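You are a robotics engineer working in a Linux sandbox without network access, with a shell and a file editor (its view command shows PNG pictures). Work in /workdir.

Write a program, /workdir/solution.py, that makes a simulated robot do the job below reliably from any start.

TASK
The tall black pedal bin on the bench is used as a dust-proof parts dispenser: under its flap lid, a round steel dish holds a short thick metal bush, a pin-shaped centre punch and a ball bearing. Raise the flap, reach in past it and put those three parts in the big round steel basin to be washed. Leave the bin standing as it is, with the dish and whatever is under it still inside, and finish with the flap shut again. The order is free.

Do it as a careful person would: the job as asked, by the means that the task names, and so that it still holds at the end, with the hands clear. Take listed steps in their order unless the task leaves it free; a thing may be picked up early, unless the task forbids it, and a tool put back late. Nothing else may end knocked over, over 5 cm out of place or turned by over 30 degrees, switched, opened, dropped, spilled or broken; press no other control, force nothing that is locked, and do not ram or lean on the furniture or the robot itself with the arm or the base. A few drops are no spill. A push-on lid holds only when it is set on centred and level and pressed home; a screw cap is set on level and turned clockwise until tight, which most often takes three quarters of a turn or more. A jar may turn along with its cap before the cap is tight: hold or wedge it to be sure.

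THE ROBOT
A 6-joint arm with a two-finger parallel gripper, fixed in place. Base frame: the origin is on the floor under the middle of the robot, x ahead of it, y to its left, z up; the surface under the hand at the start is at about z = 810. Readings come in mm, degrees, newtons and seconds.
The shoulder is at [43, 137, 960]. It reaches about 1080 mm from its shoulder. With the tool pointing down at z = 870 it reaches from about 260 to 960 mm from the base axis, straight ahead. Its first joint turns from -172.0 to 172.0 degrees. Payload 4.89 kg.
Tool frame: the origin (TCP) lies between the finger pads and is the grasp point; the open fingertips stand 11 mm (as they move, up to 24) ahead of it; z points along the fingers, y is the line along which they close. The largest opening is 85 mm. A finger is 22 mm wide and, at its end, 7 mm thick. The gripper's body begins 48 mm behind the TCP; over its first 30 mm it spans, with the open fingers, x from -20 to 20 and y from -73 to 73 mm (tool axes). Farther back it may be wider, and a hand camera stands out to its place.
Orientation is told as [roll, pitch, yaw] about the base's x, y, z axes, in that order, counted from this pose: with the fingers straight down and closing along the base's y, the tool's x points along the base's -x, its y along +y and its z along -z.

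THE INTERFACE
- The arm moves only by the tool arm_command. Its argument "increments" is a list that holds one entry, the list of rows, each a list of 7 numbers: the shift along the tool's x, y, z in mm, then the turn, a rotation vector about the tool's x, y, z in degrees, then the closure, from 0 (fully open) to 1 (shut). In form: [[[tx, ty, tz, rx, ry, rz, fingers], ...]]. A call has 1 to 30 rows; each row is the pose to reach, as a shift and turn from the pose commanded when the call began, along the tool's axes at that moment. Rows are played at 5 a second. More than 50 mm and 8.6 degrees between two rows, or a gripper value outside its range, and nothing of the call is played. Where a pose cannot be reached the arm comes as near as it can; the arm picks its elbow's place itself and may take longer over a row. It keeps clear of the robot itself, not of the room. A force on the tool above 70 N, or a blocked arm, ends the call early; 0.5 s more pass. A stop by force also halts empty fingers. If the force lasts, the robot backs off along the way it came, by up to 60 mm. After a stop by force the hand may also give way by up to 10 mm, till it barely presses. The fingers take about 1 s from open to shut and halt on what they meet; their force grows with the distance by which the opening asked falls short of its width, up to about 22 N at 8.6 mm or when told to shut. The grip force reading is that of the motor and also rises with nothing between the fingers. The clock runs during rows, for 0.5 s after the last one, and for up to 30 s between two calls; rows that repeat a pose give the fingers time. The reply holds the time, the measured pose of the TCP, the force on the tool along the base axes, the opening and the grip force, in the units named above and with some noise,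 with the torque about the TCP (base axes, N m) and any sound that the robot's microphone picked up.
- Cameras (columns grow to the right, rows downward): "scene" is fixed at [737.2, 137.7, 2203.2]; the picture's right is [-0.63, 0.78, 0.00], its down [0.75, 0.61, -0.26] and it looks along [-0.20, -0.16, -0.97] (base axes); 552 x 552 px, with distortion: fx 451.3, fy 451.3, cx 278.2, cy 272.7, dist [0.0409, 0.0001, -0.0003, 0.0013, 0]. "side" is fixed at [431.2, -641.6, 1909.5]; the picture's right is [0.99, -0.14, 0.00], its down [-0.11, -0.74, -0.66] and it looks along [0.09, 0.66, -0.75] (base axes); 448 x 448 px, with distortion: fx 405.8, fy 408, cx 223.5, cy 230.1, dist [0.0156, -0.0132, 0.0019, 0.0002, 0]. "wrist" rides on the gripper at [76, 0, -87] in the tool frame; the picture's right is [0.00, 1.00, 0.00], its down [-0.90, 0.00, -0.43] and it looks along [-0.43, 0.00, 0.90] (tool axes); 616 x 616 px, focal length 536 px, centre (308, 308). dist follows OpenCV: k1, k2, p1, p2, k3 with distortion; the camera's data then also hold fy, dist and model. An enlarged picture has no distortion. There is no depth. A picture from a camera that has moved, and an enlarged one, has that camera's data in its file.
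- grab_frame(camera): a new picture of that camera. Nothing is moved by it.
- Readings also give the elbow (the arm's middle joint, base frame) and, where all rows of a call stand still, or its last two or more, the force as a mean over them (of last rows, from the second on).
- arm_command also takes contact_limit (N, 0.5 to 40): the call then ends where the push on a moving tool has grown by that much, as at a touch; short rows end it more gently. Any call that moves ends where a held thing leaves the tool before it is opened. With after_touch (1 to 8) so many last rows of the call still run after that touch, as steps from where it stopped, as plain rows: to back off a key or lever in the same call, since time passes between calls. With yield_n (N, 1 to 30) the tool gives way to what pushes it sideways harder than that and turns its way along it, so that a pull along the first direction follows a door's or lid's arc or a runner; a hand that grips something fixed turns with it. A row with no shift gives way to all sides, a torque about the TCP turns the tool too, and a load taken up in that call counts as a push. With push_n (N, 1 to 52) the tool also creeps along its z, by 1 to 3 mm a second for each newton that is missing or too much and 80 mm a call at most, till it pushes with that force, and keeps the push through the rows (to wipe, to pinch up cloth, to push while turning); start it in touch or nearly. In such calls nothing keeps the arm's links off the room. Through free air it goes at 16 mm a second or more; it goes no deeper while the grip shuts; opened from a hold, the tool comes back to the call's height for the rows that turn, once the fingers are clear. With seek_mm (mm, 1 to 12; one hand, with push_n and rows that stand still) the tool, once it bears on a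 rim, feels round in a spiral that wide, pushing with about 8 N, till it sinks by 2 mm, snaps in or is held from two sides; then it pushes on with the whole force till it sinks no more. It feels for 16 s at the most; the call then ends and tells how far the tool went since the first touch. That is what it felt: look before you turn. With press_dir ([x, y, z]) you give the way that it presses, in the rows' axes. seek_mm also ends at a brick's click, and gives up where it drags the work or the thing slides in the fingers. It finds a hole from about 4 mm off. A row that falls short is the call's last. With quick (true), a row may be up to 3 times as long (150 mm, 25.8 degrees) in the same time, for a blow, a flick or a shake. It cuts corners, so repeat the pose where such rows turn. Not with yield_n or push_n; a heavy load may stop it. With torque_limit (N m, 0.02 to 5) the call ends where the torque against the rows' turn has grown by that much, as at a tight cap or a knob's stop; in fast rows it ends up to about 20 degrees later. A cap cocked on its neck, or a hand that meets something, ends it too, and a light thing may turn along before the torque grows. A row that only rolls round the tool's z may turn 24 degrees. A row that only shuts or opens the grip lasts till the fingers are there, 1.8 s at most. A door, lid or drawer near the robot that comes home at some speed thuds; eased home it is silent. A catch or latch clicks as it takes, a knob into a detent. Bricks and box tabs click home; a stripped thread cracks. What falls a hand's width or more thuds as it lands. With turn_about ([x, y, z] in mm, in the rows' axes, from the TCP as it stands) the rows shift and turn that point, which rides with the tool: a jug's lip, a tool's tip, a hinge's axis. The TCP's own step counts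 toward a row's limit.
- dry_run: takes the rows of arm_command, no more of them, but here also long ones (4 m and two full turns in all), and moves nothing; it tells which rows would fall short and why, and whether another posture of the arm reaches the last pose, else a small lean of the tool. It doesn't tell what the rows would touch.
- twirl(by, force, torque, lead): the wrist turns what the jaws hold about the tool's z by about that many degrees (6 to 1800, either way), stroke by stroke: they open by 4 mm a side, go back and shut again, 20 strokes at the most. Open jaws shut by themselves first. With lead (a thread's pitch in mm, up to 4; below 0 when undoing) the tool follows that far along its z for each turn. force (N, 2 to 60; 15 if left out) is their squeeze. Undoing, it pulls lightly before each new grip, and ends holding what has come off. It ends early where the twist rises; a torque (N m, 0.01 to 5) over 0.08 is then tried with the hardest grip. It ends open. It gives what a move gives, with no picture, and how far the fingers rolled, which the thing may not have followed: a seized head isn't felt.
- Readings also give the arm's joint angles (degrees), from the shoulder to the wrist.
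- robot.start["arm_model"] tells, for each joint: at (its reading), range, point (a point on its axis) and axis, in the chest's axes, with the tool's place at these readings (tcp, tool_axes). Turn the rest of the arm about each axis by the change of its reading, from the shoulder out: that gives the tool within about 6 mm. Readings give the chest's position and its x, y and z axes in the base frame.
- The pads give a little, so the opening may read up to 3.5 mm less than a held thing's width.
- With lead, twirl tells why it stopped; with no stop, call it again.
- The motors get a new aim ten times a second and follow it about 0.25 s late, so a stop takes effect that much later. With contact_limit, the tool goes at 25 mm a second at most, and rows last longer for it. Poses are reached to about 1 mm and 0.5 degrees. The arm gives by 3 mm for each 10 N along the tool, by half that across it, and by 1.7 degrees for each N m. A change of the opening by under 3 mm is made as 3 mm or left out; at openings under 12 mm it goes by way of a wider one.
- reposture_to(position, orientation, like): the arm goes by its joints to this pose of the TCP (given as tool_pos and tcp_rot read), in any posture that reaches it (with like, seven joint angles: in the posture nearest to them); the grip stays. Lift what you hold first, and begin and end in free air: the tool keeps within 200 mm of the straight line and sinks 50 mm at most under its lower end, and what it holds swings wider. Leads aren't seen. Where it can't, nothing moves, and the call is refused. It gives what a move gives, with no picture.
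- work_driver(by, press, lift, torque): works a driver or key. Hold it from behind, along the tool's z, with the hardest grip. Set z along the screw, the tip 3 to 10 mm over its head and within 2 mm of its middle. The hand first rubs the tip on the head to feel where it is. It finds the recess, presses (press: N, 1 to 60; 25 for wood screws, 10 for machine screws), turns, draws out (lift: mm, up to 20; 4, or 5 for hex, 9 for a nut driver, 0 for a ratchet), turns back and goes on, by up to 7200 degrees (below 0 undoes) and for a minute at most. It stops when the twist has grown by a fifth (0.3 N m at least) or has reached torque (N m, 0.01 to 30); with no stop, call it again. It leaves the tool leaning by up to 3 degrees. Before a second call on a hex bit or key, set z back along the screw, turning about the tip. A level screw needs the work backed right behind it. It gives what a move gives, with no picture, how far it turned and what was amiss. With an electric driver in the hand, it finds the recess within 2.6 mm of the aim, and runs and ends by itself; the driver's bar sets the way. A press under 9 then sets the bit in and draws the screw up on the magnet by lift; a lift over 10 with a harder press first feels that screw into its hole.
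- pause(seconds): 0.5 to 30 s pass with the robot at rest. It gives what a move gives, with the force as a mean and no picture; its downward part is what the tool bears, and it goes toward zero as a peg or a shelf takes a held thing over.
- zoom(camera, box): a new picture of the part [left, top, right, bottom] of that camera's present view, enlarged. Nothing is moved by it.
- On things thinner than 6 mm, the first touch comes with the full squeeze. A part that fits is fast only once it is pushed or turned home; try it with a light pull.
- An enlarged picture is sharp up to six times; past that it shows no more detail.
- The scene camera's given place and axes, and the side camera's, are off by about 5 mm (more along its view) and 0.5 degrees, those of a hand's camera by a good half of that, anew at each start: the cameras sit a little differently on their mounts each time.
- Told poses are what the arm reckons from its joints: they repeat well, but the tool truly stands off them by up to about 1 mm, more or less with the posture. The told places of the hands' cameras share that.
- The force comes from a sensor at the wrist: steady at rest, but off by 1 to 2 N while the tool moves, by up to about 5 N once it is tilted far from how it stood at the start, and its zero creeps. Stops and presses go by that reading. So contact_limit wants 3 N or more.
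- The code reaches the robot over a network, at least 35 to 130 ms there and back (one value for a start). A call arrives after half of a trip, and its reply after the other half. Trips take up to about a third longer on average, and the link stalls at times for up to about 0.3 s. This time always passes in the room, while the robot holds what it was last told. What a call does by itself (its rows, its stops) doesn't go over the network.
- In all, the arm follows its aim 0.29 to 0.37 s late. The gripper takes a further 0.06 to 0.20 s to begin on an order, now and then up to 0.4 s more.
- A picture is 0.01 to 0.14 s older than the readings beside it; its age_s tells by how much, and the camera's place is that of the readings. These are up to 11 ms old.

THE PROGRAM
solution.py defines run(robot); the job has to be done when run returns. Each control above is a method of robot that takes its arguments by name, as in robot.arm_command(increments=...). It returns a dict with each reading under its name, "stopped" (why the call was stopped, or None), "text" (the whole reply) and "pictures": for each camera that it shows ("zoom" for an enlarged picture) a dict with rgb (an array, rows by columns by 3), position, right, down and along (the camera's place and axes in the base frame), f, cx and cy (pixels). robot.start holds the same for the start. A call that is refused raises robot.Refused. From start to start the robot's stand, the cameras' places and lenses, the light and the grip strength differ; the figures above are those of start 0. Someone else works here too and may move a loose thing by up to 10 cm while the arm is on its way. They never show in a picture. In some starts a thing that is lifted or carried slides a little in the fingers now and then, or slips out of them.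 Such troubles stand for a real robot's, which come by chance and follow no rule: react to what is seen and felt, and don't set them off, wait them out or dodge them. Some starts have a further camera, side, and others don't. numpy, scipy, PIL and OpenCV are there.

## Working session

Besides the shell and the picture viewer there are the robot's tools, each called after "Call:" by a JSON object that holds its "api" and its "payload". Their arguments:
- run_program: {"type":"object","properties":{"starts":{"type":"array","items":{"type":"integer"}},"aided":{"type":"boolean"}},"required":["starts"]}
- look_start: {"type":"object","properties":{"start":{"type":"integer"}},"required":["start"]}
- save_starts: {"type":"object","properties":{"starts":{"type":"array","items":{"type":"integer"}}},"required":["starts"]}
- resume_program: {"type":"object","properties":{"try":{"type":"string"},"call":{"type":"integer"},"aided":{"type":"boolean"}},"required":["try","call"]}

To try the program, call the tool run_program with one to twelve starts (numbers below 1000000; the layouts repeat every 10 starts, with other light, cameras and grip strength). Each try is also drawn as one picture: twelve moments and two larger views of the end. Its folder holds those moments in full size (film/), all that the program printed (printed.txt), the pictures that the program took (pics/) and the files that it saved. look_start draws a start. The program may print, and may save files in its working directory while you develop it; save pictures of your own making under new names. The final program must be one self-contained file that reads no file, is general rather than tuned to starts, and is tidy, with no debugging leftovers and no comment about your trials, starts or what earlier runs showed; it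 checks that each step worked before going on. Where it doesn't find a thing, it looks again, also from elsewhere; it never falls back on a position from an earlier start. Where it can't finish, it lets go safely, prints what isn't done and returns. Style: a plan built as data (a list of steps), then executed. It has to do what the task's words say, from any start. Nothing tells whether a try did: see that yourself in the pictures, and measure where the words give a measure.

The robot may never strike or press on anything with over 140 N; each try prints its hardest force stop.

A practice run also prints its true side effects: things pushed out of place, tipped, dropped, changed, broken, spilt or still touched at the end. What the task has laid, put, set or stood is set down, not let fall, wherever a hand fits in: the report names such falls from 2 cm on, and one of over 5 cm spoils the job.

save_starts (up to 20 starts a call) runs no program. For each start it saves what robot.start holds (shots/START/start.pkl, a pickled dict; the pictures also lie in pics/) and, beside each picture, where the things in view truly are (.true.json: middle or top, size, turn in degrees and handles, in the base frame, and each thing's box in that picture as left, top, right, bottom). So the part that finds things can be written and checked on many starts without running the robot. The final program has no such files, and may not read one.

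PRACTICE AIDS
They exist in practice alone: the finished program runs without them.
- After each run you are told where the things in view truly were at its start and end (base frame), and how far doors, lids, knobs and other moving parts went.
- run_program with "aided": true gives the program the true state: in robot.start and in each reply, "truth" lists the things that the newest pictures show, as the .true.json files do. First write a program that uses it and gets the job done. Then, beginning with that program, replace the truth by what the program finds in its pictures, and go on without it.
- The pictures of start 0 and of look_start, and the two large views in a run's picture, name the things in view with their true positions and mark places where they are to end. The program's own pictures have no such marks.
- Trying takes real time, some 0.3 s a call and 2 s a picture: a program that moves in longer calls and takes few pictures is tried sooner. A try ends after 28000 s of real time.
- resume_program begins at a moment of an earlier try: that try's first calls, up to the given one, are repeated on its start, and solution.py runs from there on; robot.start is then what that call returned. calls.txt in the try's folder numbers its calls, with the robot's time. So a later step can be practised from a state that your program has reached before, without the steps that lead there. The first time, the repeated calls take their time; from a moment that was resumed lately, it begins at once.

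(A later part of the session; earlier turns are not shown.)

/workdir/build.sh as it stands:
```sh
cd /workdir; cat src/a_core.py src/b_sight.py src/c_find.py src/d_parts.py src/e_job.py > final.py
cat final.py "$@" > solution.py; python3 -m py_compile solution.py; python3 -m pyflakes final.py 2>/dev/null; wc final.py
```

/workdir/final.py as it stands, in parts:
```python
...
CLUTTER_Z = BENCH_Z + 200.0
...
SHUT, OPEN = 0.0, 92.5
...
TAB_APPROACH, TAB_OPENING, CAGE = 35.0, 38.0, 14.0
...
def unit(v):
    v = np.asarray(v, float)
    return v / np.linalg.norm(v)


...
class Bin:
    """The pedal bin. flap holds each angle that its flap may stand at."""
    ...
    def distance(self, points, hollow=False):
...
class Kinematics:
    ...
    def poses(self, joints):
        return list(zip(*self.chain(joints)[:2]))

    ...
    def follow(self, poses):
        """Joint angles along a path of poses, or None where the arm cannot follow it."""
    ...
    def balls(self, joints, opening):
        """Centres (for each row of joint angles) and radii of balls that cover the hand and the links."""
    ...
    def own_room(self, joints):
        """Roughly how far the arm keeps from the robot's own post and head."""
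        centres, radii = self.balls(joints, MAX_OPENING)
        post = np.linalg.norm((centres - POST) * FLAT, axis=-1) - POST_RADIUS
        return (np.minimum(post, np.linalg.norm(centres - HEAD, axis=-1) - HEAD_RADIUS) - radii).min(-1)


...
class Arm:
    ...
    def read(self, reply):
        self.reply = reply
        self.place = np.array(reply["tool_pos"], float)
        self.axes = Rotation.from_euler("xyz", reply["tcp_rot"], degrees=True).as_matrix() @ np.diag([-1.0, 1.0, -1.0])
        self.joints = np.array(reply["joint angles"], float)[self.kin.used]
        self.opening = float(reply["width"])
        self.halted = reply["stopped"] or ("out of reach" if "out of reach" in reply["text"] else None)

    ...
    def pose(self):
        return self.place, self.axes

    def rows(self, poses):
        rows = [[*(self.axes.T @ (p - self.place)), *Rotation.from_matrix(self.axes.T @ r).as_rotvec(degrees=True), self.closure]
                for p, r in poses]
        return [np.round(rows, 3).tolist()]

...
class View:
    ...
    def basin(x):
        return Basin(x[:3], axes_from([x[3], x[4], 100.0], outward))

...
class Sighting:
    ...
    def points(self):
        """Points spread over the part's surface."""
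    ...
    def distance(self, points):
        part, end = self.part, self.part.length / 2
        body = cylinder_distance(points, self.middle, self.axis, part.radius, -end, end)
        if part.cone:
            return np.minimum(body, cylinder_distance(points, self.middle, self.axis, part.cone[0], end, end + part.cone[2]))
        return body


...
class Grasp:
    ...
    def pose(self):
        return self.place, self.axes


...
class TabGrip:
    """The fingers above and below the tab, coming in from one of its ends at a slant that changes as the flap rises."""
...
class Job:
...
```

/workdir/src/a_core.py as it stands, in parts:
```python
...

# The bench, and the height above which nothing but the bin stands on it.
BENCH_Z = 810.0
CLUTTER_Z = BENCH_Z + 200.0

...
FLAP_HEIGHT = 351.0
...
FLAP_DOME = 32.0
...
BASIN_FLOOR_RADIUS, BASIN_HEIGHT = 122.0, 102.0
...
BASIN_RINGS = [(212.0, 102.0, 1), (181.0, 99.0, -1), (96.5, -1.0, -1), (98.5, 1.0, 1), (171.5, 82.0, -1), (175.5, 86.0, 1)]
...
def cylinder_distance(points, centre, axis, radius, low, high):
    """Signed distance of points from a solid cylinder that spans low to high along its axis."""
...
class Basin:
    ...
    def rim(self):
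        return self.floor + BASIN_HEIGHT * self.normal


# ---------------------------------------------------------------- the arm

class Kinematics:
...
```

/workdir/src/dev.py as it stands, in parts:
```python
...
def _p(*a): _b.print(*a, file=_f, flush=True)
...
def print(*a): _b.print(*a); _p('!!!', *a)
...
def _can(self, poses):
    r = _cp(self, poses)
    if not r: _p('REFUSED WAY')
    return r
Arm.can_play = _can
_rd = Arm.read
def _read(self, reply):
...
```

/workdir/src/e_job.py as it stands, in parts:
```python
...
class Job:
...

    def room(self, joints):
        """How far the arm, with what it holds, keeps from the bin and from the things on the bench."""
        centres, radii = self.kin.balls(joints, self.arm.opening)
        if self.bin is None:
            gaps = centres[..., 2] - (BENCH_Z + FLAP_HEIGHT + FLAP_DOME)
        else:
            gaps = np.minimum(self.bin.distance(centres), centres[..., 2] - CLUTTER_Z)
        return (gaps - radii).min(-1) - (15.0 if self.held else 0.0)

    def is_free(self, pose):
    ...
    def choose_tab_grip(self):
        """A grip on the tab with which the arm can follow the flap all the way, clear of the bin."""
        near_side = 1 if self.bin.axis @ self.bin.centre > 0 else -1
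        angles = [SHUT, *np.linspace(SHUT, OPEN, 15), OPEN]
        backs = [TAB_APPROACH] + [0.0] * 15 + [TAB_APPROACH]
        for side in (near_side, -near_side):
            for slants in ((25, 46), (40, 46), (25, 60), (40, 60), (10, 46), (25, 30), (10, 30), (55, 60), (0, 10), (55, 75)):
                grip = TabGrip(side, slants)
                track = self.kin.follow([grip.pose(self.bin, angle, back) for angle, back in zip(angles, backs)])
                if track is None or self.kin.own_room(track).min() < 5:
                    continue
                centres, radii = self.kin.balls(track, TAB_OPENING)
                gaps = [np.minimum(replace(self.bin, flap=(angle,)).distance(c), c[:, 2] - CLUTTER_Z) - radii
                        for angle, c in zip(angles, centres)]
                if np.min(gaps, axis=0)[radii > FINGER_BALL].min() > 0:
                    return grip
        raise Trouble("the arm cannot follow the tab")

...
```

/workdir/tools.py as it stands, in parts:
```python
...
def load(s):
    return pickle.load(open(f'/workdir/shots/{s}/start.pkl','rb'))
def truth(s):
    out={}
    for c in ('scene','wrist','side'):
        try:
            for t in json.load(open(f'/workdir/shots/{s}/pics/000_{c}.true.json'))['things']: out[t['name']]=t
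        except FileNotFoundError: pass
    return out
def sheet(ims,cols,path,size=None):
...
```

```bash
cd /workdir && cat src/c_find.py src/d_parts.py
```

```text
# ---------------------------------------------------------------- the bin, the dish and the basin in pictures

FLAP_EDGE = circle(FLAP_RADIUS, FLAP_EDGE_TOP, 90)
FLAP_FACE = np.concatenate([circle(r, 15.0, count)[:, 0] for r, count in ((20, 4), (50, 10), (80, 14), (103, 20))])
TAB_EDGE = np.concatenate([segment((TAB_OUT, -28, 3), (TAB_OUT, 28, 3), 14), segment((122, 38, 3), (140, 35, 3), 6),
                           segment((122, -38, 3), (140, -35, 3), 6)])
DISH_EDGE = circle(DISH_RADIUS, DISH_HEIGHT, 90)
DISH_FLOOR_EDGE = circle(DISH_FLOOR_RADIUS, 0.0, 45)
MAP_HALF = 150


def leanings(*angles):
    return [np.eye(3)] + [turn(heading(way), angle) for angle in angles for way in range(0, 360, 45)]


def best_place(outline, view, near, half, depth, step, blur, axes=np.eye(3)):
    """The place in a block about near where the view supports the outline most, and that support."""
    found = []
    for height in np.arange(-depth, depth + 1, 2.0 * step):
        places = grid(near + height * UP, half, step).reshape(-1, 3)
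        scores = view.support(placed(outline, places, axes), blur).mean(-1)
        found.append((places[np.argmax(scores)], scores.max()))
    return max(found, key=lambda f: f[1])


def flap_likeness(view, places):
    """How much a far view looks like the flap at each place: a round edge about a smooth, dark face."""
    edge = view.support(placed(FLAP_EDGE[::2], places), 1.5).mean(-1)
    face = view.project(places[..., None, :] + FLAP_FACE)
    busy = np.where(view.shows(face), sample(ndimage.gaussian_filter(np.abs(view.edges) ** 3, 2), face), 0.15).mean(-1)
    bright = np.median(sample(view.grey, face), axis=-1)
    return edge - 6 * np.maximum(busy - 0.05, 0) - 0.08 * np.maximum(bright - 10, 0)


def rim_likeness(view, places, axes):
    """How much the view looks like the basin's rim at each place: a band brighter than both its sides."""
    band, inside, outside = (sample(view.grey, view.project(places[..., None, :] + circle(r, h, 24)[:, 0] @ axes.T))
                             for r, h in ((197, 0), (165, -15), (232, 0)))
    return np.clip(np.minimum(band - inside, band - outside) / 2, -0.5, 1).mean(-1)


def basin_likeness(view, places):
    return np.max([rim_likeness(view, places, axes) for axes in leanings(9)], axis=0)


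def find_flap(view, near):
    """The middle of the shut flap in a view from above, or None."""
    rough, _ = best_place(FLAP_EDGE[::2], view, near, 120, 32, 4.0, 4.0)
    centre, share = fit(lambda x: [(view, placed(FLAP_EDGE, x), 0)], rough, 30.0, (10, 6, 3, 2))
    return centre if share > 0.7 else None


def find_front(views, centre):
    """The direction in which the tab stands out from the flap, or None."""
    ways_out = np.arange(0, 360, 0.5)
    outlines = np.array([placed(TAB_EDGE, centre, turn(UP, way)) for way in ways_out])
    scores = np.mean([view.support(outlines, 2.0).mean(-1) for view in views], axis=0)
    if scores.max() < 0.35:
        return None
    (way,), _ = fit(lambda x: [(view, placed(TAB_EDGE, centre, turn(UP, x[0])), 0) for view in views],
                    [ways_out[np.argmax(scores)]], 5.0, (4, 2))
    return heading(way)


def find_dish(view, near, depth):
    """The middle of the dish's floor, at most depth above or below near, or None."""
    rough, _ = best_place(np.concatenate([DISH_EDGE[::2], DISH_FLOOR_EDGE[::2]]), view, near, 110, depth, 2.5, 2.5)
    floor, share = fit(lambda x: [(view, placed(DISH_EDGE, x), 1)], rough, [10.0, 10.0, depth + 0.05], (8, 4, 2))
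    return floor if share > 0.7 else None


def calibrate(mount, flap_views, flap, dish_views=(), dish=np.zeros(3)):
    """Correct the hand camera's mount so that its views from different sides agree. Returns the flap's and dish's places."""
    def sightings(x):
        mount[:] = x[:6]
        return ([(view, placed(FLAP_EDGE, x[6:9]), 0) for view in flap_views]
                + [(view, placed(DISH_EDGE, x[9:]), 1) for view in dish_views])

    values, share = fit(sightings, np.r_[np.zeros(6), flap, dish], np.r_[MOUNT_SPREAD, [30.0] * 6], (14, 8, 4, 2, 2))
    if share < 0.7:
        mount[:] = 0
        raise Trouble("the views from different sides do not agree")
    mount[:] = values[:6]
    return values[6:9], values[9:]


def find_basin(view, near, outward):
    """The basin whose rim lies about near, or None."""
    def basin(x):
        return Basin(x[:3], axes_from([x[3], x[4], 100.0], outward))

    def rings(count):
        return lambda x: [(view, placed(circle(r, h, 72), x[:3], basin(x).axes), sign) for r, h, sign in BASIN_RINGS[:count]]

    places = grid(near, 128, 8.0).reshape(-1, 3)
    rough = places[np.argmax(basin_likeness(view, places))]
    outline = np.concatenate([circle(r, h - BASIN_HEIGHT, 36) for r, h, _ in BASIN_RINGS[:3]])
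    guesses = [(*best_place(outline, view, rough, 20, 32, 4.0, 3.0, axes), axes[:, 2]) for axes in leanings(5, 10, 15)]
    fits = []
    for rim, _, normal in sorted(guesses, key=lambda g: -g[1])[:6]:
        values, _ = fit(rings(3), np.r_[rim - BASIN_HEIGHT * normal, 100 * normal[:2]], 30.0, (10, 6))
        fits.append(fit(rings(6), values, 30.0, (4, 3, 2)))
    values, share = max(fits, key=lambda f: f[1])
    return basin(values) if share > 0.5 else None


def basin_map(view, basin):
    """The basin's floor as seen from straight above, a mm to a cell, as the logarithm of its brightness."""
    grey = np.log(sample(view.grey, view.project(grid(basin.floor, MAP_HALF, 1.0, basin.axes))) ** 2 + 2)
    return grey - np.median(grey)


def clutter_map(floor):
    """1 where a map of the floor shows things, by edges across the basin's own rings or by dark patches, else 0."""
    x, y = np.indices(floor.shape) - MAP_HALF
    out = np.hypot(x, y) + 1
    by_x, by_y = np.gradient(ndimage.gaussian_filter(floor, 0.8))
    smooth = ndimage.median_filter(floor, 9)
    dark = smooth < np.median(smooth[out < BASIN_FLOOR_RADIUS]) - 0.45
    patches, _ = ndimage.label((np.abs(by_y * x - by_x * y) > 0.075 * out) | (dark & (out < BASIN_FLOOR_RADIUS)))
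    things = (patches > 0) & (np.bincount(patches.ravel())[patches] > 25)
    return cv2.morphologyEx(things.astype(np.float32), cv2.MORPH_CLOSE, cv2.getStructuringElement(cv2.MORPH_ELLIPSE, (31, 31)))


def changed_area(before, after, spot, reach):
    """The largest patch within reach of a spot, in square mm, in which two maps of the basin's floor differ."""
    change = np.maximum(ndimage.minimum_filter(before, 3) - after, after - ndimage.maximum_filter(before, 3))
    x, y = np.indices(before.shape) - MAP_HALF
    near = np.hypot(x - spot[0], y - spot[1]) < reach
    patches, _ = ndimage.label(near & (ndimage.gaussian_filter(np.maximum(change, 0), 2.5) > 0.12))
    return np.bincount(patches.ravel(), minlength=2)[1:].max()


# ---------------------------------------------------------------- the parts

@dataclass(frozen=True)
class Part:
    """A turned part: a cylinder with rings on its faces, and maybe a cone (base radius, tip radius, length) on one."""
    name: str
    radius: float
    length: float
    rings: tuple = ()
    cone: tuple = ()
    stands: bool = True
    lies: bool = True

    def outline(self, axis, sight):
        """The edges that show about the cylinder's middle when it is seen along sight."""
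        end = self.length / 2
        near = -math.copysign(end, axis @ sight)
        edges = [circle(r, near, round(1.2 * r)) for r in (self.radius, *self.rings)]
        edges.append(circle(self.radius, -near, round(0.6 * self.radius), (-90, 90)))
        count = 1 + round(self.length * np.linalg.norm(np.cross(axis, unit(sight))) / 4)
        for s in (-1, 1):
            edges.append(segment((0, s * self.radius, -end), (0, s * self.radius, end), count))
            if self.cone:
                edges.append(segment((0, s * self.cone[0], end), (0, s * self.cone[1], end + self.cone[2]), 7))
        return placed(np.concatenate(edges), np.zeros(3), axes_from(axis, -sight))


BUSH = Part("bush", 23.75, 40.0, rings=(12.25,))
BEARING = Part("ball bearing", 21.75, 14.0, rings=(8.25, 10.75, 18.0), lies=False)
PUNCH = Part("centre punch", 7.2, 34.5, cone=(5.8, 1.7, 26.5), stands=False)
PARTS = (BUSH, BEARING, PUNCH)
RELEASE_PLAY = 9.0


@dataclass
class Sighting:
    part: Part
    middle: np.ndarray
    axis: np.ndarray
    score: float = 0.0

    @property
    def upright(self):
        return abs(self.axis[2]) > 0.7

    def points(self):
        """Points spread over the part's surface."""
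        part, end = self.part, self.part.length / 2
        sections = [(part.radius, -end), (part.radius, 0), (part.radius, end), (part.radius / 2, 0)]
        if part.cone:
            sections += [(part.cone[0], end + part.cone[2] / 2), (part.cone[1], end + part.cone[2])]
        outline = np.concatenate([circle(r, h, 12) for r, h in sections])
        return placed(outline, self.middle, axes_from(self.axis, UP + heading(0)))[:, 0]

    def distance(self, points):
        part, end = self.part, self.part.length / 2
        body = cylinder_distance(points, self.middle, self.axis, part.radius, -end, end)
        if part.cone:
            return np.minimum(body, cylinder_distance(points, self.middle, self.axis, part.cone[0], end, end + part.cone[2]))
        return body


def find_part(part, views, floor, reach, taken=()):
    """The likeliest pose of the part on a level floor, within reach of that point and clear of the parts in taken."""
    def best(stances, middle, half, step, blur):
        found = []
        for yaw in stances:
            axis = UP if yaw is None else heading(yaw)
            places = grid(middle + UP * (part.length / 2 if yaw is None else part.radius), half, step)
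            places = places[np.linalg.norm((places - floor) * FLAT, axis=-1) < reach + step]
            scores = np.mean([view.support(placed(part.outline(axis, middle - view.place), places), blur).mean(-1)
                              for view in views], axis=0)
            for other in taken:
                scores -= other.distance(places) < 0.6 * part.radius
            found.append((Sighting(part, places[np.argmax(scores)], axis, scores.max()), yaw))
        return sorted(found, key=lambda f: -f[0].score)

    stances = [None] * part.stands + list(range(0, 360 if part.cone else 180, 8)) * part.lies
    closer = []
    for rough, yaw in best(stances, floor, reach, 1.5, 1.8)[:4]:
        closer += best([None] if yaw is None else yaw + np.arange(-4, 5, 2), rough.middle * FLAT + floor * UP, 2.5, 0.5, 1.0)
    return max((sighting for sighting, _ in closer), key=lambda s: s.score)


def find_in_dish(part, views, floor, taken=()):
    """The part as the views show it in the dish, or None."""
    for view in views:
        view.erase(placed(circle(DISH_FLOOR_RADIUS, 0.0, 2000), floor), 2)
        view.erase(placed(circle(DISH_INNER_RADIUS + 2, DISH_HEIGHT - 1, 2500), floor), 7)
    sighting = find_part(part, views, floor, DISH_FLOOR_RADIUS + 3 - part.radius, taken)
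    return sighting if sighting.score > (0.3 if part.cone else 0.4) else None


def finger_points(opening):
    """Corners of both fingers near their ends, in the tool's frame."""
    tip = tip_reach(opening)
    return np.array([(x, side * (opening / 2 + y), tip - back) for side in (-1, 1)
                     for x in (-FINGER_HALF_WIDTH, 0, FINGER_HALF_WIDTH)
                     for y, back in ((0, 0), (7, 0), (0, 12), (13, 7), (13, 16), (13, 26))])


def dish_distance(points, floor):
    """Signed distance of points from the dish's sloping wall."""
    d = points - floor
    out, height = np.hypot(d[..., 0], d[..., 1]), d[..., 2]
    wall = np.interp(height, [0, DISH_HEIGHT - 2], [DISH_FLOOR_RADIUS, DISH_INNER_RADIUS]) - out
    return np.where(height > DISH_HEIGHT, np.hypot(np.maximum(wall, 0), height - DISH_HEIGHT), wall)


@dataclass
class Grasp:
    """The hand's pose round a part, the opening on the way there, and the part's width between the fingers."""
    sighting: Sighting
    place: np.ndarray
    axes: np.ndarray
    opening: float
    width: float
    height: float

    @property
    def pose(self):
        return self.place, self.axes


def grasps(sighting, floor):
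    """All ways to take the part from above. height is the TCP's above what the part rests on."""
    part = sighting.part
    if sighting.upright:
        holds = [(heading(yaw), 2 * part.radius, max(3.0, part.length - 21)) for yaw in range(0, 360, 10)]
    else:
        holds = [(way * sighting.axis, 2 * part.radius, max(3.0, part.radius - 9)) for way in (1, -1)]
        if not part.cone:
            holds += [(way * np.cross(UP, sighting.axis), part.length, part.radius - 5) for way in (1, -1)]
    for x, width, tips in holds:
        for shift in (4.0, -3.0, 10.0) if part.cone else (0.0,):
            for play in (13.0, 8.0):
                height = tips + tip_reach(width)
                place = (sighting.middle + shift * sighting.axis) * FLAT + (floor[2] + height) * UP
                yield Grasp(sighting, place, axes_from(-UP, x), width + play, width, height)


def free_spots(basin, clutter, grasp, taken):
    """Poses that set the held part on the basin's floor, the emptiest and highest first, each with the part as it then lies.

    The parts, those in taken too, are given in the basin's own axes.
    """
    def in_hand(points):
        return (points - grasp.place) @ grasp.axes

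    held = np.concatenate([in_hand(grasp.sighting.points()), finger_points(grasp.width + RELEASE_PLAY)])
    body = np.array([(x, y, 0) for x in (-25, 0, 25) for y in range(-75, 76, 15)])
    spots = grid(grasp.height * UP, BASIN_FLOOR_RADIUS, 4.0).reshape(-1, 3)
    options = []
    for yaw in (0, -25, 25):
        axes = axes_from(-UP, heading(180 + yaw))
        inside = spots[np.linalg.norm((spots[:, None] + held @ axes.T) * FLAT, axis=-1).max(-1) < BASIN_FLOOR_RADIUS]
        cost = 0.0004 * abs(yaw) - 0.001 * inside @ basin.axes[2]
        for points, blur, weight in ((body, 14.0, 0.6), (held, 6.0, 1.0)):
            cells = (inside[:, None] + points @ axes.T)[..., :2] + MAP_HALF
            cost += weight * ndimage.map_coordinates(ndimage.gaussian_filter(clutter, blur), cells.T, order=1).mean(0)
        for other in taken:
            cost += 0.02 * np.maximum(8 - other.distance(inside[:, None] + held @ axes.T).min(-1), 0)
        options += [(c, spot, axes) for c, spot in zip(cost, inside)]
    for _, spot, axes in sorted(options, key=lambda o: o[0]):
        lying = replace(grasp.sighting, middle=spot + axes @ in_hand(grasp.sighting.middle),
                        axis=axes @ grasp.axes.T @ grasp.sighting.axis)
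        yield (basin.floor + basin.axes @ spot, basin.axes @ axes), lying
```

Call:
{"api": "run_program", "payload": {"starts": [0,1,2]}}

```text
start 0: the program ran to its end; ended at 27 s after 30 calls; force stops 0; side effects: none; picture: runs/010_start0/film.png
truly, at the start (base frame, mm): pedal bin lid middle [480.0, -309.0, 1173.0], turned to -0.0 degrees (shut 0.0, open 94.0); steel basin middle [833.0, 262.0, 904.0], turned -90.0 degrees
truly, at the end (base frame, mm): pedal bin lid middle [480.0, -309.0, 1173.0], turned to -0.0 degrees (shut 0.0, open 94.0); steel basin middle [833.0, 262.0, 904.0], turned -90.0 degrees
truly, parts that move: pedal bin lid turns from 0 (shut) to 94 (open) degrees: -0 at the start, -0 to -0 on the way, -0 at the end; choke lever turns from 0 (shut) to 60 (open) degrees: -0 at the start, -0 to -0 on the way, -0 at the end
find the bin: the arm finds no free way
raise the flap: the arm cannot follow the tab
raise the flap: the arm cannot follow the tab
raise the flap: the arm cannot follow the tab
Not done: raise the flap; put the bush in the basin; put the ball bearing in the basin; put the centre punch in the basin

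start 1: the program ran to its end; ended at 28 s after 19 calls; force stops 0; side effects: none; picture: runs/010_start1/film.png
truly, at the start (base frame, mm): pedal bin lid middle [523.0, 15.0, 1173.0], turned to -0.0 degrees (shut 0.0, open 94.0); steel basin middle [369.0, 668.0, 904.0], turned -45.0 degrees; pedal bin middle [523.0, 14.0, 982.0], turned -135.0 degrees; pedal middle [417.0, 120.0, 849.0], turned to -0.0 degrees (shut 0.0, open 6.0)
truly, at the end (base frame, mm): pedal bin lid middle [523.0, 15.0, 1173.0], turned to -0.0 degrees (shut 0.0, open 94.0); steel basin middle [369.0, 668.0, 904.0], turned -45.0 degrees
truly, parts that move: pedal bin lid turns from 0 (shut) to 94 (open) degrees: -0 at the start, -0 to -0 on the way, -0 at the end; pedal turns from 0 (shut) to 6 (open) degrees: -0 at the start, -0 to -0 on the way, -0 at the end; choke lever turns from 0 (shut) to 60 (open) degrees: -0 at the start, -0 to -0 on the way, -0 at the end
raise the flap: the arm cannot follow the tab
raise the flap: the arm cannot follow the tab
raise the flap: the arm cannot follow the tab
Not done: raise the flap; put the bush in the basin; put the ball bearing in the basin; put the centre punch in the basin

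start 2: the program ran to its end; ended at 28 s after 30 calls; force stops 0; side effects: none; picture: runs/010_start2/film.png
truly, at the start (base frame, mm): pedal bin lid middle [430.0, -359.0, 1173.0], turned to -0.0 degrees (shut 0.0, open 94.0); steel basin middle [783.0, 212.0, 904.0], turned -90.0 degrees; parts brush middle [786.0, 132.0, 914.0], turned -106.0 degrees; float bowl middle [725.0, 167.0, 856.0], turned -70.0 degrees; carburettor middle [747.0, 265.0, 892.0], turned 0.0 degrees; choke lever middle [779.0, 288.0, 918.0], turned to -0.0 degrees (shut 0.0, open 60.0)
truly, at the end (base frame, mm): pedal bin lid middle [430.0, -359.0, 1173.0], turned to -0.0 degrees (shut 0.0, open 94.0); steel basin middle [783.0, 212.0, 904.0], turned -90.0 degrees
truly, parts that move: pedal bin lid turns from 0 (shut) to 94 (open) degrees: -0 at the start, -0 to -0 on the way, -0 at the end; choke lever turns from 0 (shut) to 60 (open) degrees: -0 at the start, -0 to -0 on the way, -0 at the end
find the bin: the arm finds no free way
raise the flap: the arm cannot follow the tab
raise the flap: the arm cannot follow the tab
raise the flap: the arm cannot follow the tab
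Not done: raise the flap; put the bush in the basin; put the ball bearing in the basin; put the centre punch in the basin
```

```bash
cd /workdir && for s in 0 1 2; do echo == $s; cat runs/010_start$s/trace.txt; done; cat runs/010_start0/calls.txt | cut -c1-200; cat tools.py | head -80
```

```text
== 0
travel 7.2 [712.3, 223.1, 1246.5] F [0.7, 0.4, -0.7] w 85.1 [7, 25, 45, 76, 89, -10] None 
    find_basin Basin(floor=array([839. , 257.7, 854.2]), axes=array([[ 0.9, -0.3, -0.2],       [ 0.3,  1. ,  0. ],       [ 0.2, -0.1,  1. ]])) 1.1s
travel 16.3 [469.3, -338.2, 1359.7] F [0.4, 0.0, 0.1] w 85.1 [-64, 17, 35, 39, 69, 56] None 
    find_flap [ 480.6 -308.9 1163.2] 0.1s
REFUSED WAY
REFUSED WAY
REFUSED WAY
REFUSED WAY
REFUSED WAY
REFUSED WAY
REFUSED WAY
REFUSED WAY
!!! find the bin: the arm finds no free way
travel 20.5 [464.0, -326.6, 1359.8] F [1.0, -0.4, -0.1] w 85.1 [-64, 16, 38, 39, 69, 55] None 
    find_flap [ 480.4 -308.6 1163.1] 0.1s
travel 26.9 [497.5, -281.8, 1362.2] F [0.0, 1.2, -0.8] w 85.1 [-36, 10, 49, 61, 116, -94] None 
    find_flap [ 480.3 -313.7 1162.8] 0.1s
    calibrate (array([ 480.4, -311.2, 1163. ]), array([0., 0., 0.])) 0.1s
    find_front [0. 1. 0.] 0.0s
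!!! raise the flap: the arm cannot follow the tab
!!! raise the flap: the arm cannot follow the tab
!!! raise the flap: the arm cannot follow the tab
!!! Not done: raise the flap; put the bush in the basin; put the ball bearing in the basin; put the centre punch in the basin
== 1
travel 10.2 [314.8, 586.0, 1259.7] F [0.0, 0.1, 0.1] w 85.1 [54, 22, 46, 68, 90, -7] None 
    find_basin Basin(floor=array([381.1, 673.1, 848.3]), axes=array([[ 0.5, -0.9, -0.1],       [ 0.9,  0.5, -0.1],       [ 0.2, -0.1,  1. ]])) 1.1s
travel 19.8 [522.9, -13.2, 1359.2] F [-0.6, 0.7, -0.1] w 85.1 [-30, 5, 51, 42, 69, 55] None 
    find_flap [ 520.4   13.3 1155.6] 0.2s
travel 28.3 [519.4, 44.4, 1353.7] F [1.4, 0.2, 0.5] w 85.1 [2, 2, 59, 61, 115, -90] None 
    find_flap [ 527.7   14.3 1155.4] 0.1s
    calibrate (array([ 524.1,   13.8, 1155.4]), array([0., 0., 0.])) 0.1s
    find_front [-0.7  0.7  0. ] 0.0s
!!! raise the flap: the arm cannot follow the tab
!!! raise the flap: the arm cannot follow the tab
!!! raise the flap: the arm cannot follow the tab
!!! Not done: raise the flap; put the bush in the basin; put the ball bearing in the basin; put the centre punch in the basin
== 2
travel 8.0 [705.2, 193.9, 1260.7] F [-0.3, 0.0, -0.1] w 85.3 [5, 29, 35, 64, 90, -10] None 
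    find_basin Basin(floor=array([789.9, 211.9, 850.9]), axes=array([[ 1. , -0.3, -0.2],       [ 0.3,  1. ,  0. ],       [ 0.2, -0. ,  1. ]])) 1.1s
travel 16.5 [412.3, -383.5, 1359.8] F [-1.6, 0.2, 0.5] w 85.3 [-73, 16, 38, 39, 68, 54] None 
    find_flap [ 431.1 -360.5 1158.7] 0.1s
REFUSED WAY
REFUSED WAY
REFUSED WAY
REFUSED WAY
REFUSED WAY
REFUSED WAY
REFUSED WAY
REFUSED WAY
!!! find the bin: the arm finds no free way
travel 21.2 [418.5, -384.2, 1359.8] F [-1.9, -0.1, 0.4] w 85.3 [-72, 17, 36, 38, 69, 55] None 
    find_flap [ 431.3 -360.5 1158.8] 0.1s
travel 27.7 [451.1, -336.5, 1357.5] F [1.4, 0.0, -0.2] w 85.3 [-44, 9, 52, 63, 115, -95] None 
    find_flap [ 428.3 -360.2 1158.8] 0.1s
    calibrate (array([ 429.8, -360.4, 1158.8]), array([0., 0., 0.])) 0.1s
    find_front [0. 1. 0.] 0.0s
!!! raise the flap: the arm cannot follow the tab
!!! raise the flap: the arm cannot follow the tab
!!! raise the flap: the arm cannot follow the tab
!!! Not done: raise the flap; put the bush in the basin; put the ball bearing in the basin; put the centre punch in the basin
1 1.3 s arm_command
2 1.4 s grab_frame
3 1.4 s grab_frame
4 5.1 s dry_run
5 7.2 s arm_command
6 7.2 s grab_frame
7 8.4 s grab_frame
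8 8.5 s grab_frame
9 9.6 s dry_run
10 14.5 s arm_command
11 15.4 s arm_command
12 16.3 s arm_command
13 16.4 s grab_frame
14 16.6 s dry_run
15 16.7 s dry_run
16 16.8 s dry_run
17 16.9 s dry_run
18 17.0 s dry_run
19 17.1 s dry_run
20 17.2 s dry_run
21 17.4 s dry_run
22 17.4 s grab_frame
23 17.5 s grab_frame
24 18.6 s dry_run
25 19.6 s arm_command
26 20.5 s arm_command
27 20.6 s grab_frame
28 20.8 s dry_run
29 26.9 s arm_command
30 27.0 s grab_frame
import pickle, json, numpy as np, cv2
from PIL import Image
def load(s):
    return pickle.load(open(f'/workdir/shots/{s}/start.pkl','rb'))
def truth(s):
    out={}
    for c in ('scene','wrist','side'):
        try:
            for t in json.load(open(f'/workdir/shots/{s}/pics/000_{c}.true.json'))['things']: out[t['name']]=t
        except FileNotFoundError: pass
    return out
def sheet(ims,cols,path,size=None):
    ims=[np.asarray(i) for i in ims]
    if size: ims=[cv2.resize(i,(size,size),interpolation=cv2.INTER_AREA if i.shape[0]>size else cv2.INTER_CUBIC) for i in ims]
    h=max(i.shape[0] for i in ims); w=max(i.shape[1] for i in ims)
    rows=(len(ims)+cols-1)//cols
    o=np.zeros((rows*h,cols*w,3),np.uint8)
    for k,i in enumerate(ims):
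        if i.ndim==2: i=np.dstack([i]*3)
        o[k//cols*h:k//cols*h+i.shape[0],k%cols*w:k%cols*w+i.shape[1]]=i
    Image.fromarray(o).save(path)
def pic(path):
    c=json.load(open(path.replace('.png','.json')))
    for k in ('position','right','down','along'): c[k]=np.array(c[k],float)
    c['rgb']=np.asarray(Image.open(path).convert('RGB'))
    return c
def ray(c,u,v):
    return c['right']*(u-c['cx'])/c['f']+c['down']*(v-c['cy'])/c['f']+c['along']
def onz(c,u,v,z):
    d=ray(c,u,v); return c['position']+d*(z-c['position'][2])/d[2]
def proj(c,P):
    q=np.asarray(P,float)-c['position']; z=q@c['along']
    return np.stack([c['cx']+c['f']*(q@c['right'])/z,c['cy']+c['f']*(q@c['down'])/z],-1)
def tri(*obs):
    A=np.zeros((3,3));b=np.zeros(3)
    for c,u,v in obs:
        d=ray(c,u,v);d/=np.linalg.norm(d);M=np.eye(3)-np.outer(d,d);A+=M;b+=M@c['position']
    return np.linalg.solve(A,b)
def gam(im,g=0.55):
    return (255*(im/255.)**g).astype(np.uint8)
def rect(c,o,ex,ey,half,res):
    g=np.arange(-half,half+1e-6,res)
    X,Y=np.meshgrid(g,g)
    P=np.asarray(o,float)+X[...,None]*np.asarray(ex)+Y[...,None]*np.asarray(ey)
    uv=proj(c,P).astype(np.float32)
    return cv2.remap(c['rgb'],uv[...,0],uv[...,1],cv2.INTER_CUBIC)
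def rings(im,res,rs):
    im=im.copy();h=im.shape[0]//2
    for r in rs:
        for a in np.radians(np.arange(0,360,10)):
            cv2.circle(im,(int(round(h+r/res*np.cos(a))),int(round(h+r/res*np.sin(a)))),1,(255,0,0),-1)
    return im
def getlog(d):
    L=pickle.load(open(f'{d}/log.pkl','rb'))
    for e in L:
        if e['pic']['rgb'].ndim<3: e['pic']['rgb']=cv2.imdecode(e['pic']['rgb'],1)
    return L
import glob,os,re
def logs(pat='runs/00[78]_start*'):
    ds=sorted(glob.glob(pat),key=lambda d:int(d.split('start')[1]))
    for d in ds:
        if os.path.exists(d+'/log.pkl'): yield int(d.split('start')[1]),getlog(d)
def tagged(L,t): return [e for e in L if e['tag']==t]
```

```bash
cd /workdir && python - <<'E'
import re
s=open('src/dev.py').read()
s=s.replace("""    if not r: _p('REFUSED WAY')
""","""    if not r:
        thinned = poses[::-math.ceil(len(poses) / 30)][::-1]
        _p('REFUSED WAY', len(poses), self.robot.dry_run(increments=self.rows(thinned))["text"][:600])
""")
open('src/dev.py','w').write(s)
E
cat > t20.py <<'E'
from final import *
import tools
np.set_printoptions(precision=1,suppress=True,linewidth=200)
class R: pass
for s,c,f in ((0,(480,-310,1161),(0,1,0)),(1,(523,15,1161),(-.707,.707,0)),(2,(430,-360,1161),(0,1,0))):
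    r=R(); r.start=tools.load(s)
    j=Job(r); j.bin=Bin(np.array(c,float),unit(f))
    near_side = 1 if j.bin.axis @ j.bin.centre > 0 else -1
    angles = [SHUT, *np.linspace(SHUT, OPEN, 15), OPEN]
    backs = [TAB_APPROACH] + [0.0] * 15 + [TAB_APPROACH]
    for side in (near_side,-near_side):
      for slants in ((25, 46),(40,46),(25,60)):
        grip=TabGrip(side,slants)
        track = j.kin.follow([grip.pose(j.bin, angle, back) for angle, back in zip(angles, backs)])
        if track is None: print(s,side,slants,'no track'); continue
        centres, radii = j.kin.balls(track, TAB_OPENING)
        gaps = np.array([np.minimum(replace(j.bin, flap=(angle,)).distance(c), c[:, 2] - CLUTTER_Z) - radii
                        for angle, c in zip(angles, centres)])
        print(s,side,slants,j.kin.own_room(track).min(), gaps.min(0), gaps.argmin(0))
E
python t20.py; grep -n "slant\|def tab\|def lid" src/aided.py | head -30
```

```text
0 1 (25, 46) 25.304374173329165 [ 37.5  68.5 103.5  81.6  82.6   7.   14.2  28.1  52.2  76.2   7.   14.1  28.1  52.1  76.2 103.1 103.1 103.1 -16.   41.5  99.1  -1.   -1.   -1.   -1.  264.6 265.7 229.  183.  137.   91.   45.   -1.
 246.6 246.6] [ 1  1  1 15  1  5  1  1  1  1  1  1  1  1  1  0  0  0  0  0  0  0  0  0  0  7  5  1  1  1  1  1  0  7  7]
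0 1 (40, 46) 25.122153688733363 [ 39.3  70.3 105.3  81.6  86.7   7.   15.2  29.5  53.6  77.7   7.   15.1  29.4  53.6  77.  103.  103.  103.  -16.   41.5  99.   -1.   -1.   -1.   -1.  245.2 243.3 228.  182.2 136.4  90.6  44.8  -1.
 227.2 227.2] [ 1  1  1 15  1  5  1  1  1 15  1  1  1  1  0  0  0  0  0  0  0  0  0  0  0  6  5  0  0  0  0  0  0  6  6]
0 1 (25, 60) 22.18381085955673 [ 37.5  68.5 100.3  59.6  82.6   7.   14.2  28.1  48.4  68.7   7.   14.1  28.1  52.1  76.2 103.1 103.1 103.1 -16.   41.5  99.1  -1.   -1.   -1.   -1.  253.7 256.5 229.  183.  137.   91.   45.   -1.
 235.7 235.7] [ 1  1 15 15  1  5  1  1 15 15  1  1  1  1  1  0  0  0  0  0  0  0  0  0  0  7  6  1  1  1  1  1  0  7  7]
0 -1 (25, 46) no track
0 -1 (40, 46) no track
0 -1 (25, 60) no track
1 1 (25, 46) 20.48187001719151 [ 37.6  68.5 103.5  81.5  82.6   7.   14.1  28.1  52.2  76.2   7.   14.2  28.2  52.2  76.2 103.  103.  103.  -16.   41.5  99.   -1.1  -1.1  -1.   -1.  191.9 199.5 201.  181.6 135.9  90.3  44.6  -1.1
 173.9 173.9] [ 1  1  1 15  1  5  1  1  1  1 11  1  1  1  1  0  0  1  0  0  0  0  0  0  0  6  5  4  0  0  0  0  0  6  6]
1 1 (40, 46) no track
1 1 (25, 60) 22.89154385455953 [ 37.6  68.5 100.3  59.6  82.6   7.   14.1  28.1  48.4  68.6   7.   14.2  28.2  52.2  76.2 103.  103.  103.  -16.   41.5  99.   -1.1  -1.1  -1.   -1.  168.2 180.2 186.6 181.6 135.9  90.3  44.6  -1.1
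 150.2 150.2] [ 1  1 15 15  1  4  1  1 15 15  1  1  1  1  1  0  0  1  0  0  0  0  0  0  0  6  5  5  0  0  0  0  0  6  6]
1 -1 (25, 46) no track
1 -1 (40, 46) no track
1 -1 (25, 60) no track
2 1 (25, 46) 11.270479159588774 [ 37.6  68.5 103.5  81.5  82.6   7.   14.1  28.1  52.1  76.2   7.   14.2  28.1  52.2  76.2 103.  103.  103.  -16.   41.5  99.   -1.   -1.   -1.   -1.  237.1 236.6 228.4 183.3 137.2  91.2  45.1  -1.
 219.1 219.1] [ 1  1  1 15  1  1  1  1  1  1  4  1  1  1  1  1  1  1  1  1  1  1  1  1  1  6  5  4  0  0  0  0  1  6  6]
2 1 (40, 46) 10.702783364623485 [ 39.3  70.3 105.3  81.5  86.7   7.   15.1  29.4  53.6  77.6   7.   15.2  29.4  53.6  77.  103.  103.  103.  -15.9  41.5  99.   -1.   -1.   -1.   -0.9 206.9 203.2 194.1 159.2 119.2  79.1  39.1  -1.
 188.9 188.9] [ 1 15 15 15  1 14  1  1  1 15  4  1  1  1  1  1  1  1  1  1  1  1  1  1  1  5  4  3  0  0  0  0  1  5  5]
2 1 (25, 60) 9.740132604110613 [ 37.6  68.5 100.3  59.6  82.6   7.   14.1  28.1  48.4  68.6   7.   14.2  28.1  52.2  76.2 103.  103.  103.  -16.   41.5  99.   -1.   -1.   -1.   -1.  225.  225.8 220.8 183.3 137.2  91.2  45.1  -1.
 207.  207. ] [ 1  1 15 15  1  1  1  1 15 15  4  1  1  1  1  1  1  1  1  1  1  1  1  1  1  6  5  4  0  0  0  0  1  6  6]
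2 -1 (25, 46) no track
2 -1 (40, 46) no track
2 -1 (25, 60) no track
58:        def tab(angle):
```

```bash
cd /workdir && python - <<'E'
import tools
for s in (0,1,2):
    print(s)
    for k,t in tools.truth(s).items(): print('  ',k,{a:b for a,b in t.items() if a not in('name','box')})
tools.sheet([tools.load(s)['pictures'][c]['rgb'] for c in ('scene','side') for s in (0,1,2) if c in tools.load(s)['pictures']],3,'/tmp/a.png',550)
E
```

```text
0
   pedal bin lid {'centre': [480.0, -309.0, 1173.0], 'handles': [[480.0, -173.0, 1161.0]], 'moves': 'turns', 'axis': [1.0, 0.0, 0.0], 'pivot': [480.0, -435.0, 1159.0], 'now': -0.0, 'shut_open': [0.0, 94.0]}
   steel basin {'centre': [833.0, 262.0, 904.0], 'size': [431.0, 431.0, 107.0], 'yaw': -90.0, 'tilt': 10, 'foot_top_z': [814.0, 994.0]}
1
   pedal bin lid {'centre': [523.0, 15.0, 1173.0], 'handles': [[426.0, 111.0, 1161.0]], 'moves': 'turns', 'axis': [0.71, 0.71, 0.0], 'pivot': [612.0, -74.0, 1159.0], 'now': -0.0, 'shut_open': [0.0, 94.0]}
   steel basin {'centre': [369.0, 668.0, 904.0], 'size': [431.0, 431.0, 107.0], 'yaw': -45.0, 'tilt': 10, 'foot_top_z': [814.0, 994.0]}
   pedal bin {'centre': [523.0, 14.0, 982.0], 'size': [250.0, 250.0, 345.0], 'yaw': -135.0, 'tilt': 0, 'foot_top_z': [810.0, 1155.0]}
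   pedal {'centre': [417.0, 120.0, 849.0], 'handles': [[415.0, 122.0, 854.0]], 'moves': 'turns', 'axis': [-0.71, -0.71, 0.0], 'pivot': [590.0, -53.0, 846.0], 'now': -0.0, 'shut_open': [0.0, 6.0]}
2
   pedal bin lid {'centre': [430.0, -359.0, 1173.0], 'handles': [[430.0, -223.0, 1161.0]], 'moves': 'turns', 'axis': [1.0, 0.0, 0.0], 'pivot': [430.0, -485.0, 1159.0], 'now': -0.0, 'shut_open': [0.0, 94.0]}
   steel basin {'centre': [783.0, 212.0, 904.0], 'size': [431.0, 431.0, 107.0], 'yaw': -90.0, 'tilt': 10, 'foot_top_z': [814.0, 994.0]}
   parts brush {'centre': [786.0, 132.0, 914.0], 'size': [272.0, 54.0, 14.0], 'yaw': -106.0, 'tilt': 24, 'foot_top_z': [852.0, 976.0]}
   float bowl {'centre': [725.0, 167.0, 856.0], 'size': [52.0, 46.0, 24.0], 'yaw': -70.0, 'tilt': 10, 'foot_top_z': [838.0, 873.0]}
   carburettor {'centre': [747.0, 265.0, 892.0], 'size': [88.0, 77.0, 105.0], 'yaw': 0.0, 'tilt': 89, 'foot_top_z': [841.0, 943.0]}
   choke lever {'centre': [779.0, 288.0, 918.0], 'moves': 'turns', 'axis': [0.98, -0.14, 0.17], 'pivot': [774.0, 268.0, 917.0], 'now': -0.0, 'shut_open': [0.0, 60.0]}
```

View /tmp/a.png

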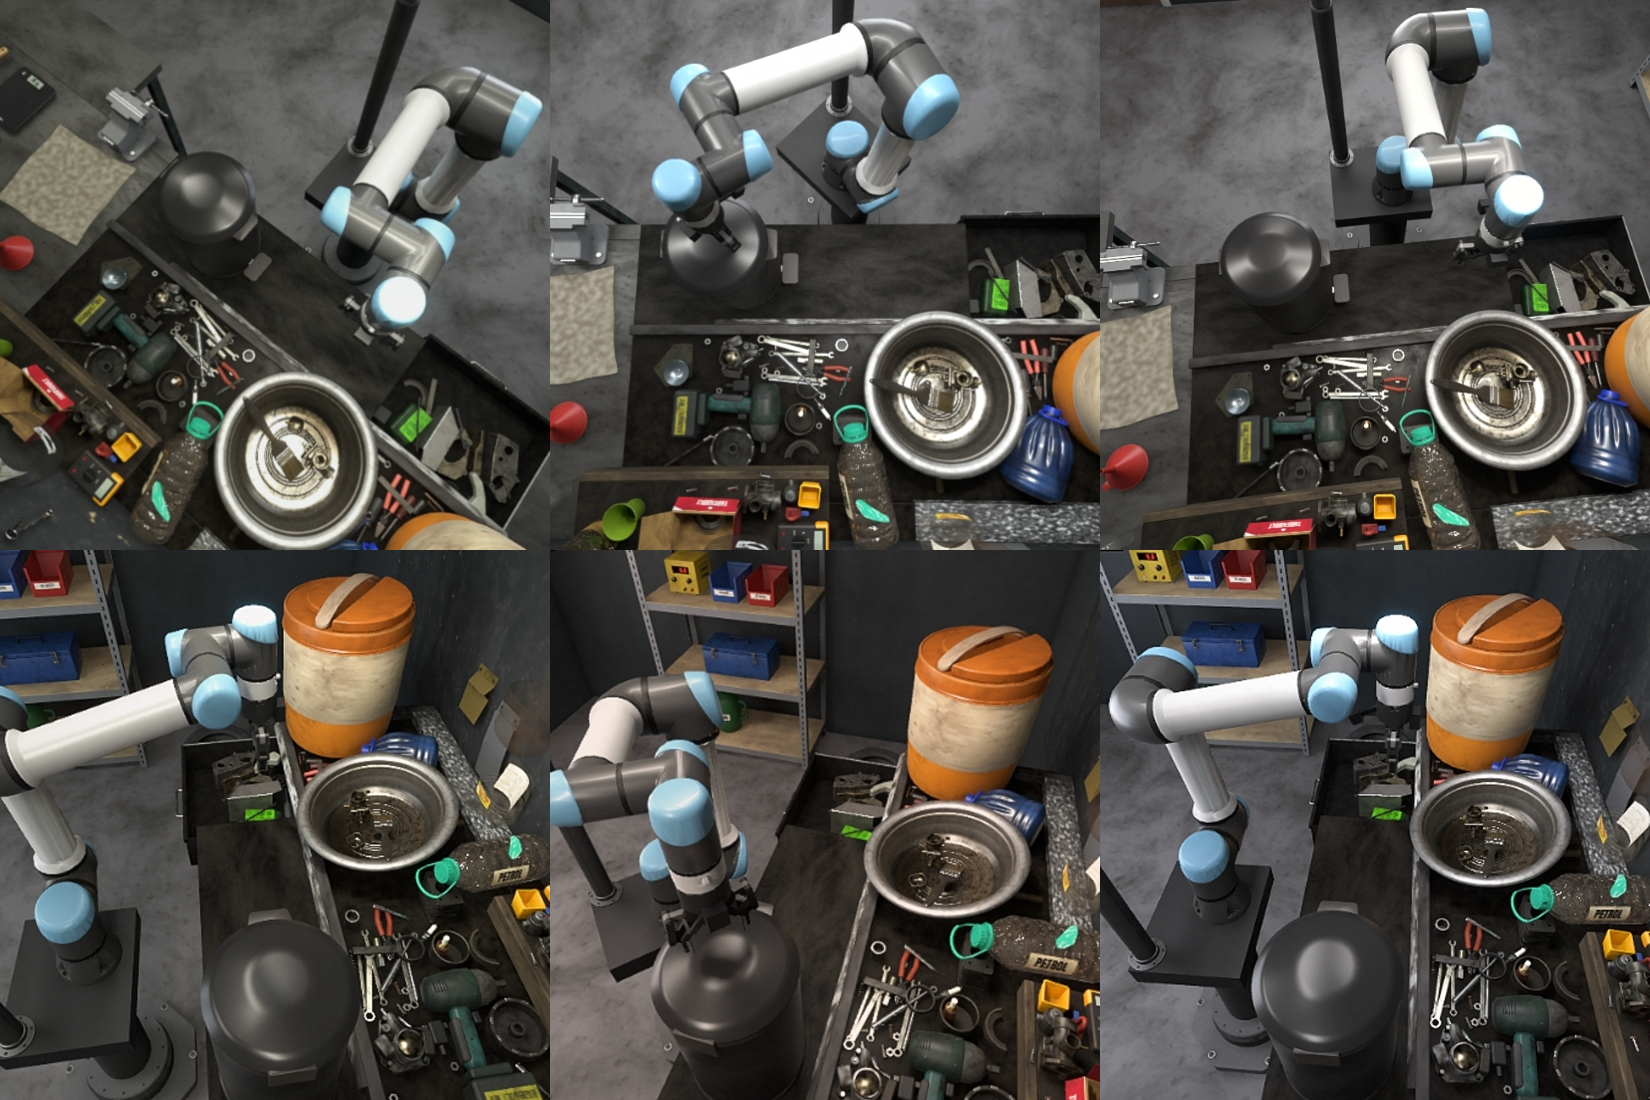

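```bash
cd /workdir && python - <<'E'
def sub(f,a,b,n=1):
    s=open(f).read(); assert s.count(a)==n,(a,s.count(a)); open(f,'w').write(s.replace(a,b))
sub('src/a_core.py','''# The bench, and the height above which nothing but the bin stands on it.
BENCH_Z = 810.0
CLUTTER_Z = BENCH_Z + 200.0''','''# The bench, and the height that the arm keeps above to clear the tools and bottles on it.
BENCH_Z = 810.0
CLUTTER_Z = BENCH_Z + 160.0''')
sub('src/a_core.py','''        return self.floor + BASIN_HEIGHT * self.normal
''','''        return self.floor + BASIN_HEIGHT * self.normal

    def distance(self, points):
        return cylinder_distance(points, self.floor, self.normal, BASIN_RINGS[0][0] + 5, 0.0, BASIN_HEIGHT + 30)
''')
sub('src/e_job.py','''    def room(self, joints):
        """How far the arm, with what it holds, keeps from the bin and from the things on the bench."""
        centres, radii = self.kin.balls(joints, self.arm.opening)
        if self.bin is None:
            gaps = centres[..., 2] - (BENCH_Z + FLAP_HEIGHT + FLAP_DOME)
        else:
            gaps = np.minimum(self.bin.distance(centres), centres[..., 2] - CLUTTER_Z)
        return (gaps - radii).min(-1) - (15.0 if self.held else 0.0)
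''','''    def distance(self, points, pedal_bin):
        """How far points are from the things on the bench. Until it is found, the bin may stand anywhere."""
        if pedal_bin is None:
            return points[..., 2] - (BENCH_Z + FLAP_HEIGHT + FLAP_DOME)
        return np.min([pedal_bin.distance(points), self.basin.distance(points), points[..., 2] - CLUTTER_Z], axis=0)

    def room(self, joints):
        """How far the arm, with what it holds, keeps from the things on the bench."""
        centres, radii = self.kin.balls(joints, self.arm.opening)
        return (self.distance(centres, self.bin) - radii).min(-1) - (15.0 if self.held else 0.0)
''')
sub('src/e_job.py','''                gaps = [np.minimum(replace(self.bin, flap=(angle,)).distance(c), c[:, 2] - CLUTTER_Z) - radii
                        for angle, c in zip(angles, centres)]
''','''                gaps = [self.distance(c, replace(self.bin, flap=(angle,))) - radii for angle, c in zip(angles, centres)]
''')
E
cp tools.py tools.bak; cat >> tools.py <<'E'
def sub(f,a,b,n=1):
    s=open(f).read(); assert s.count(a)==n,(a,s.count(a)); open(f,'w').write(s.replace(a,b))
E
sh build.sh src/dev.py
```

```text
 1262  7016 58580 final.py
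```

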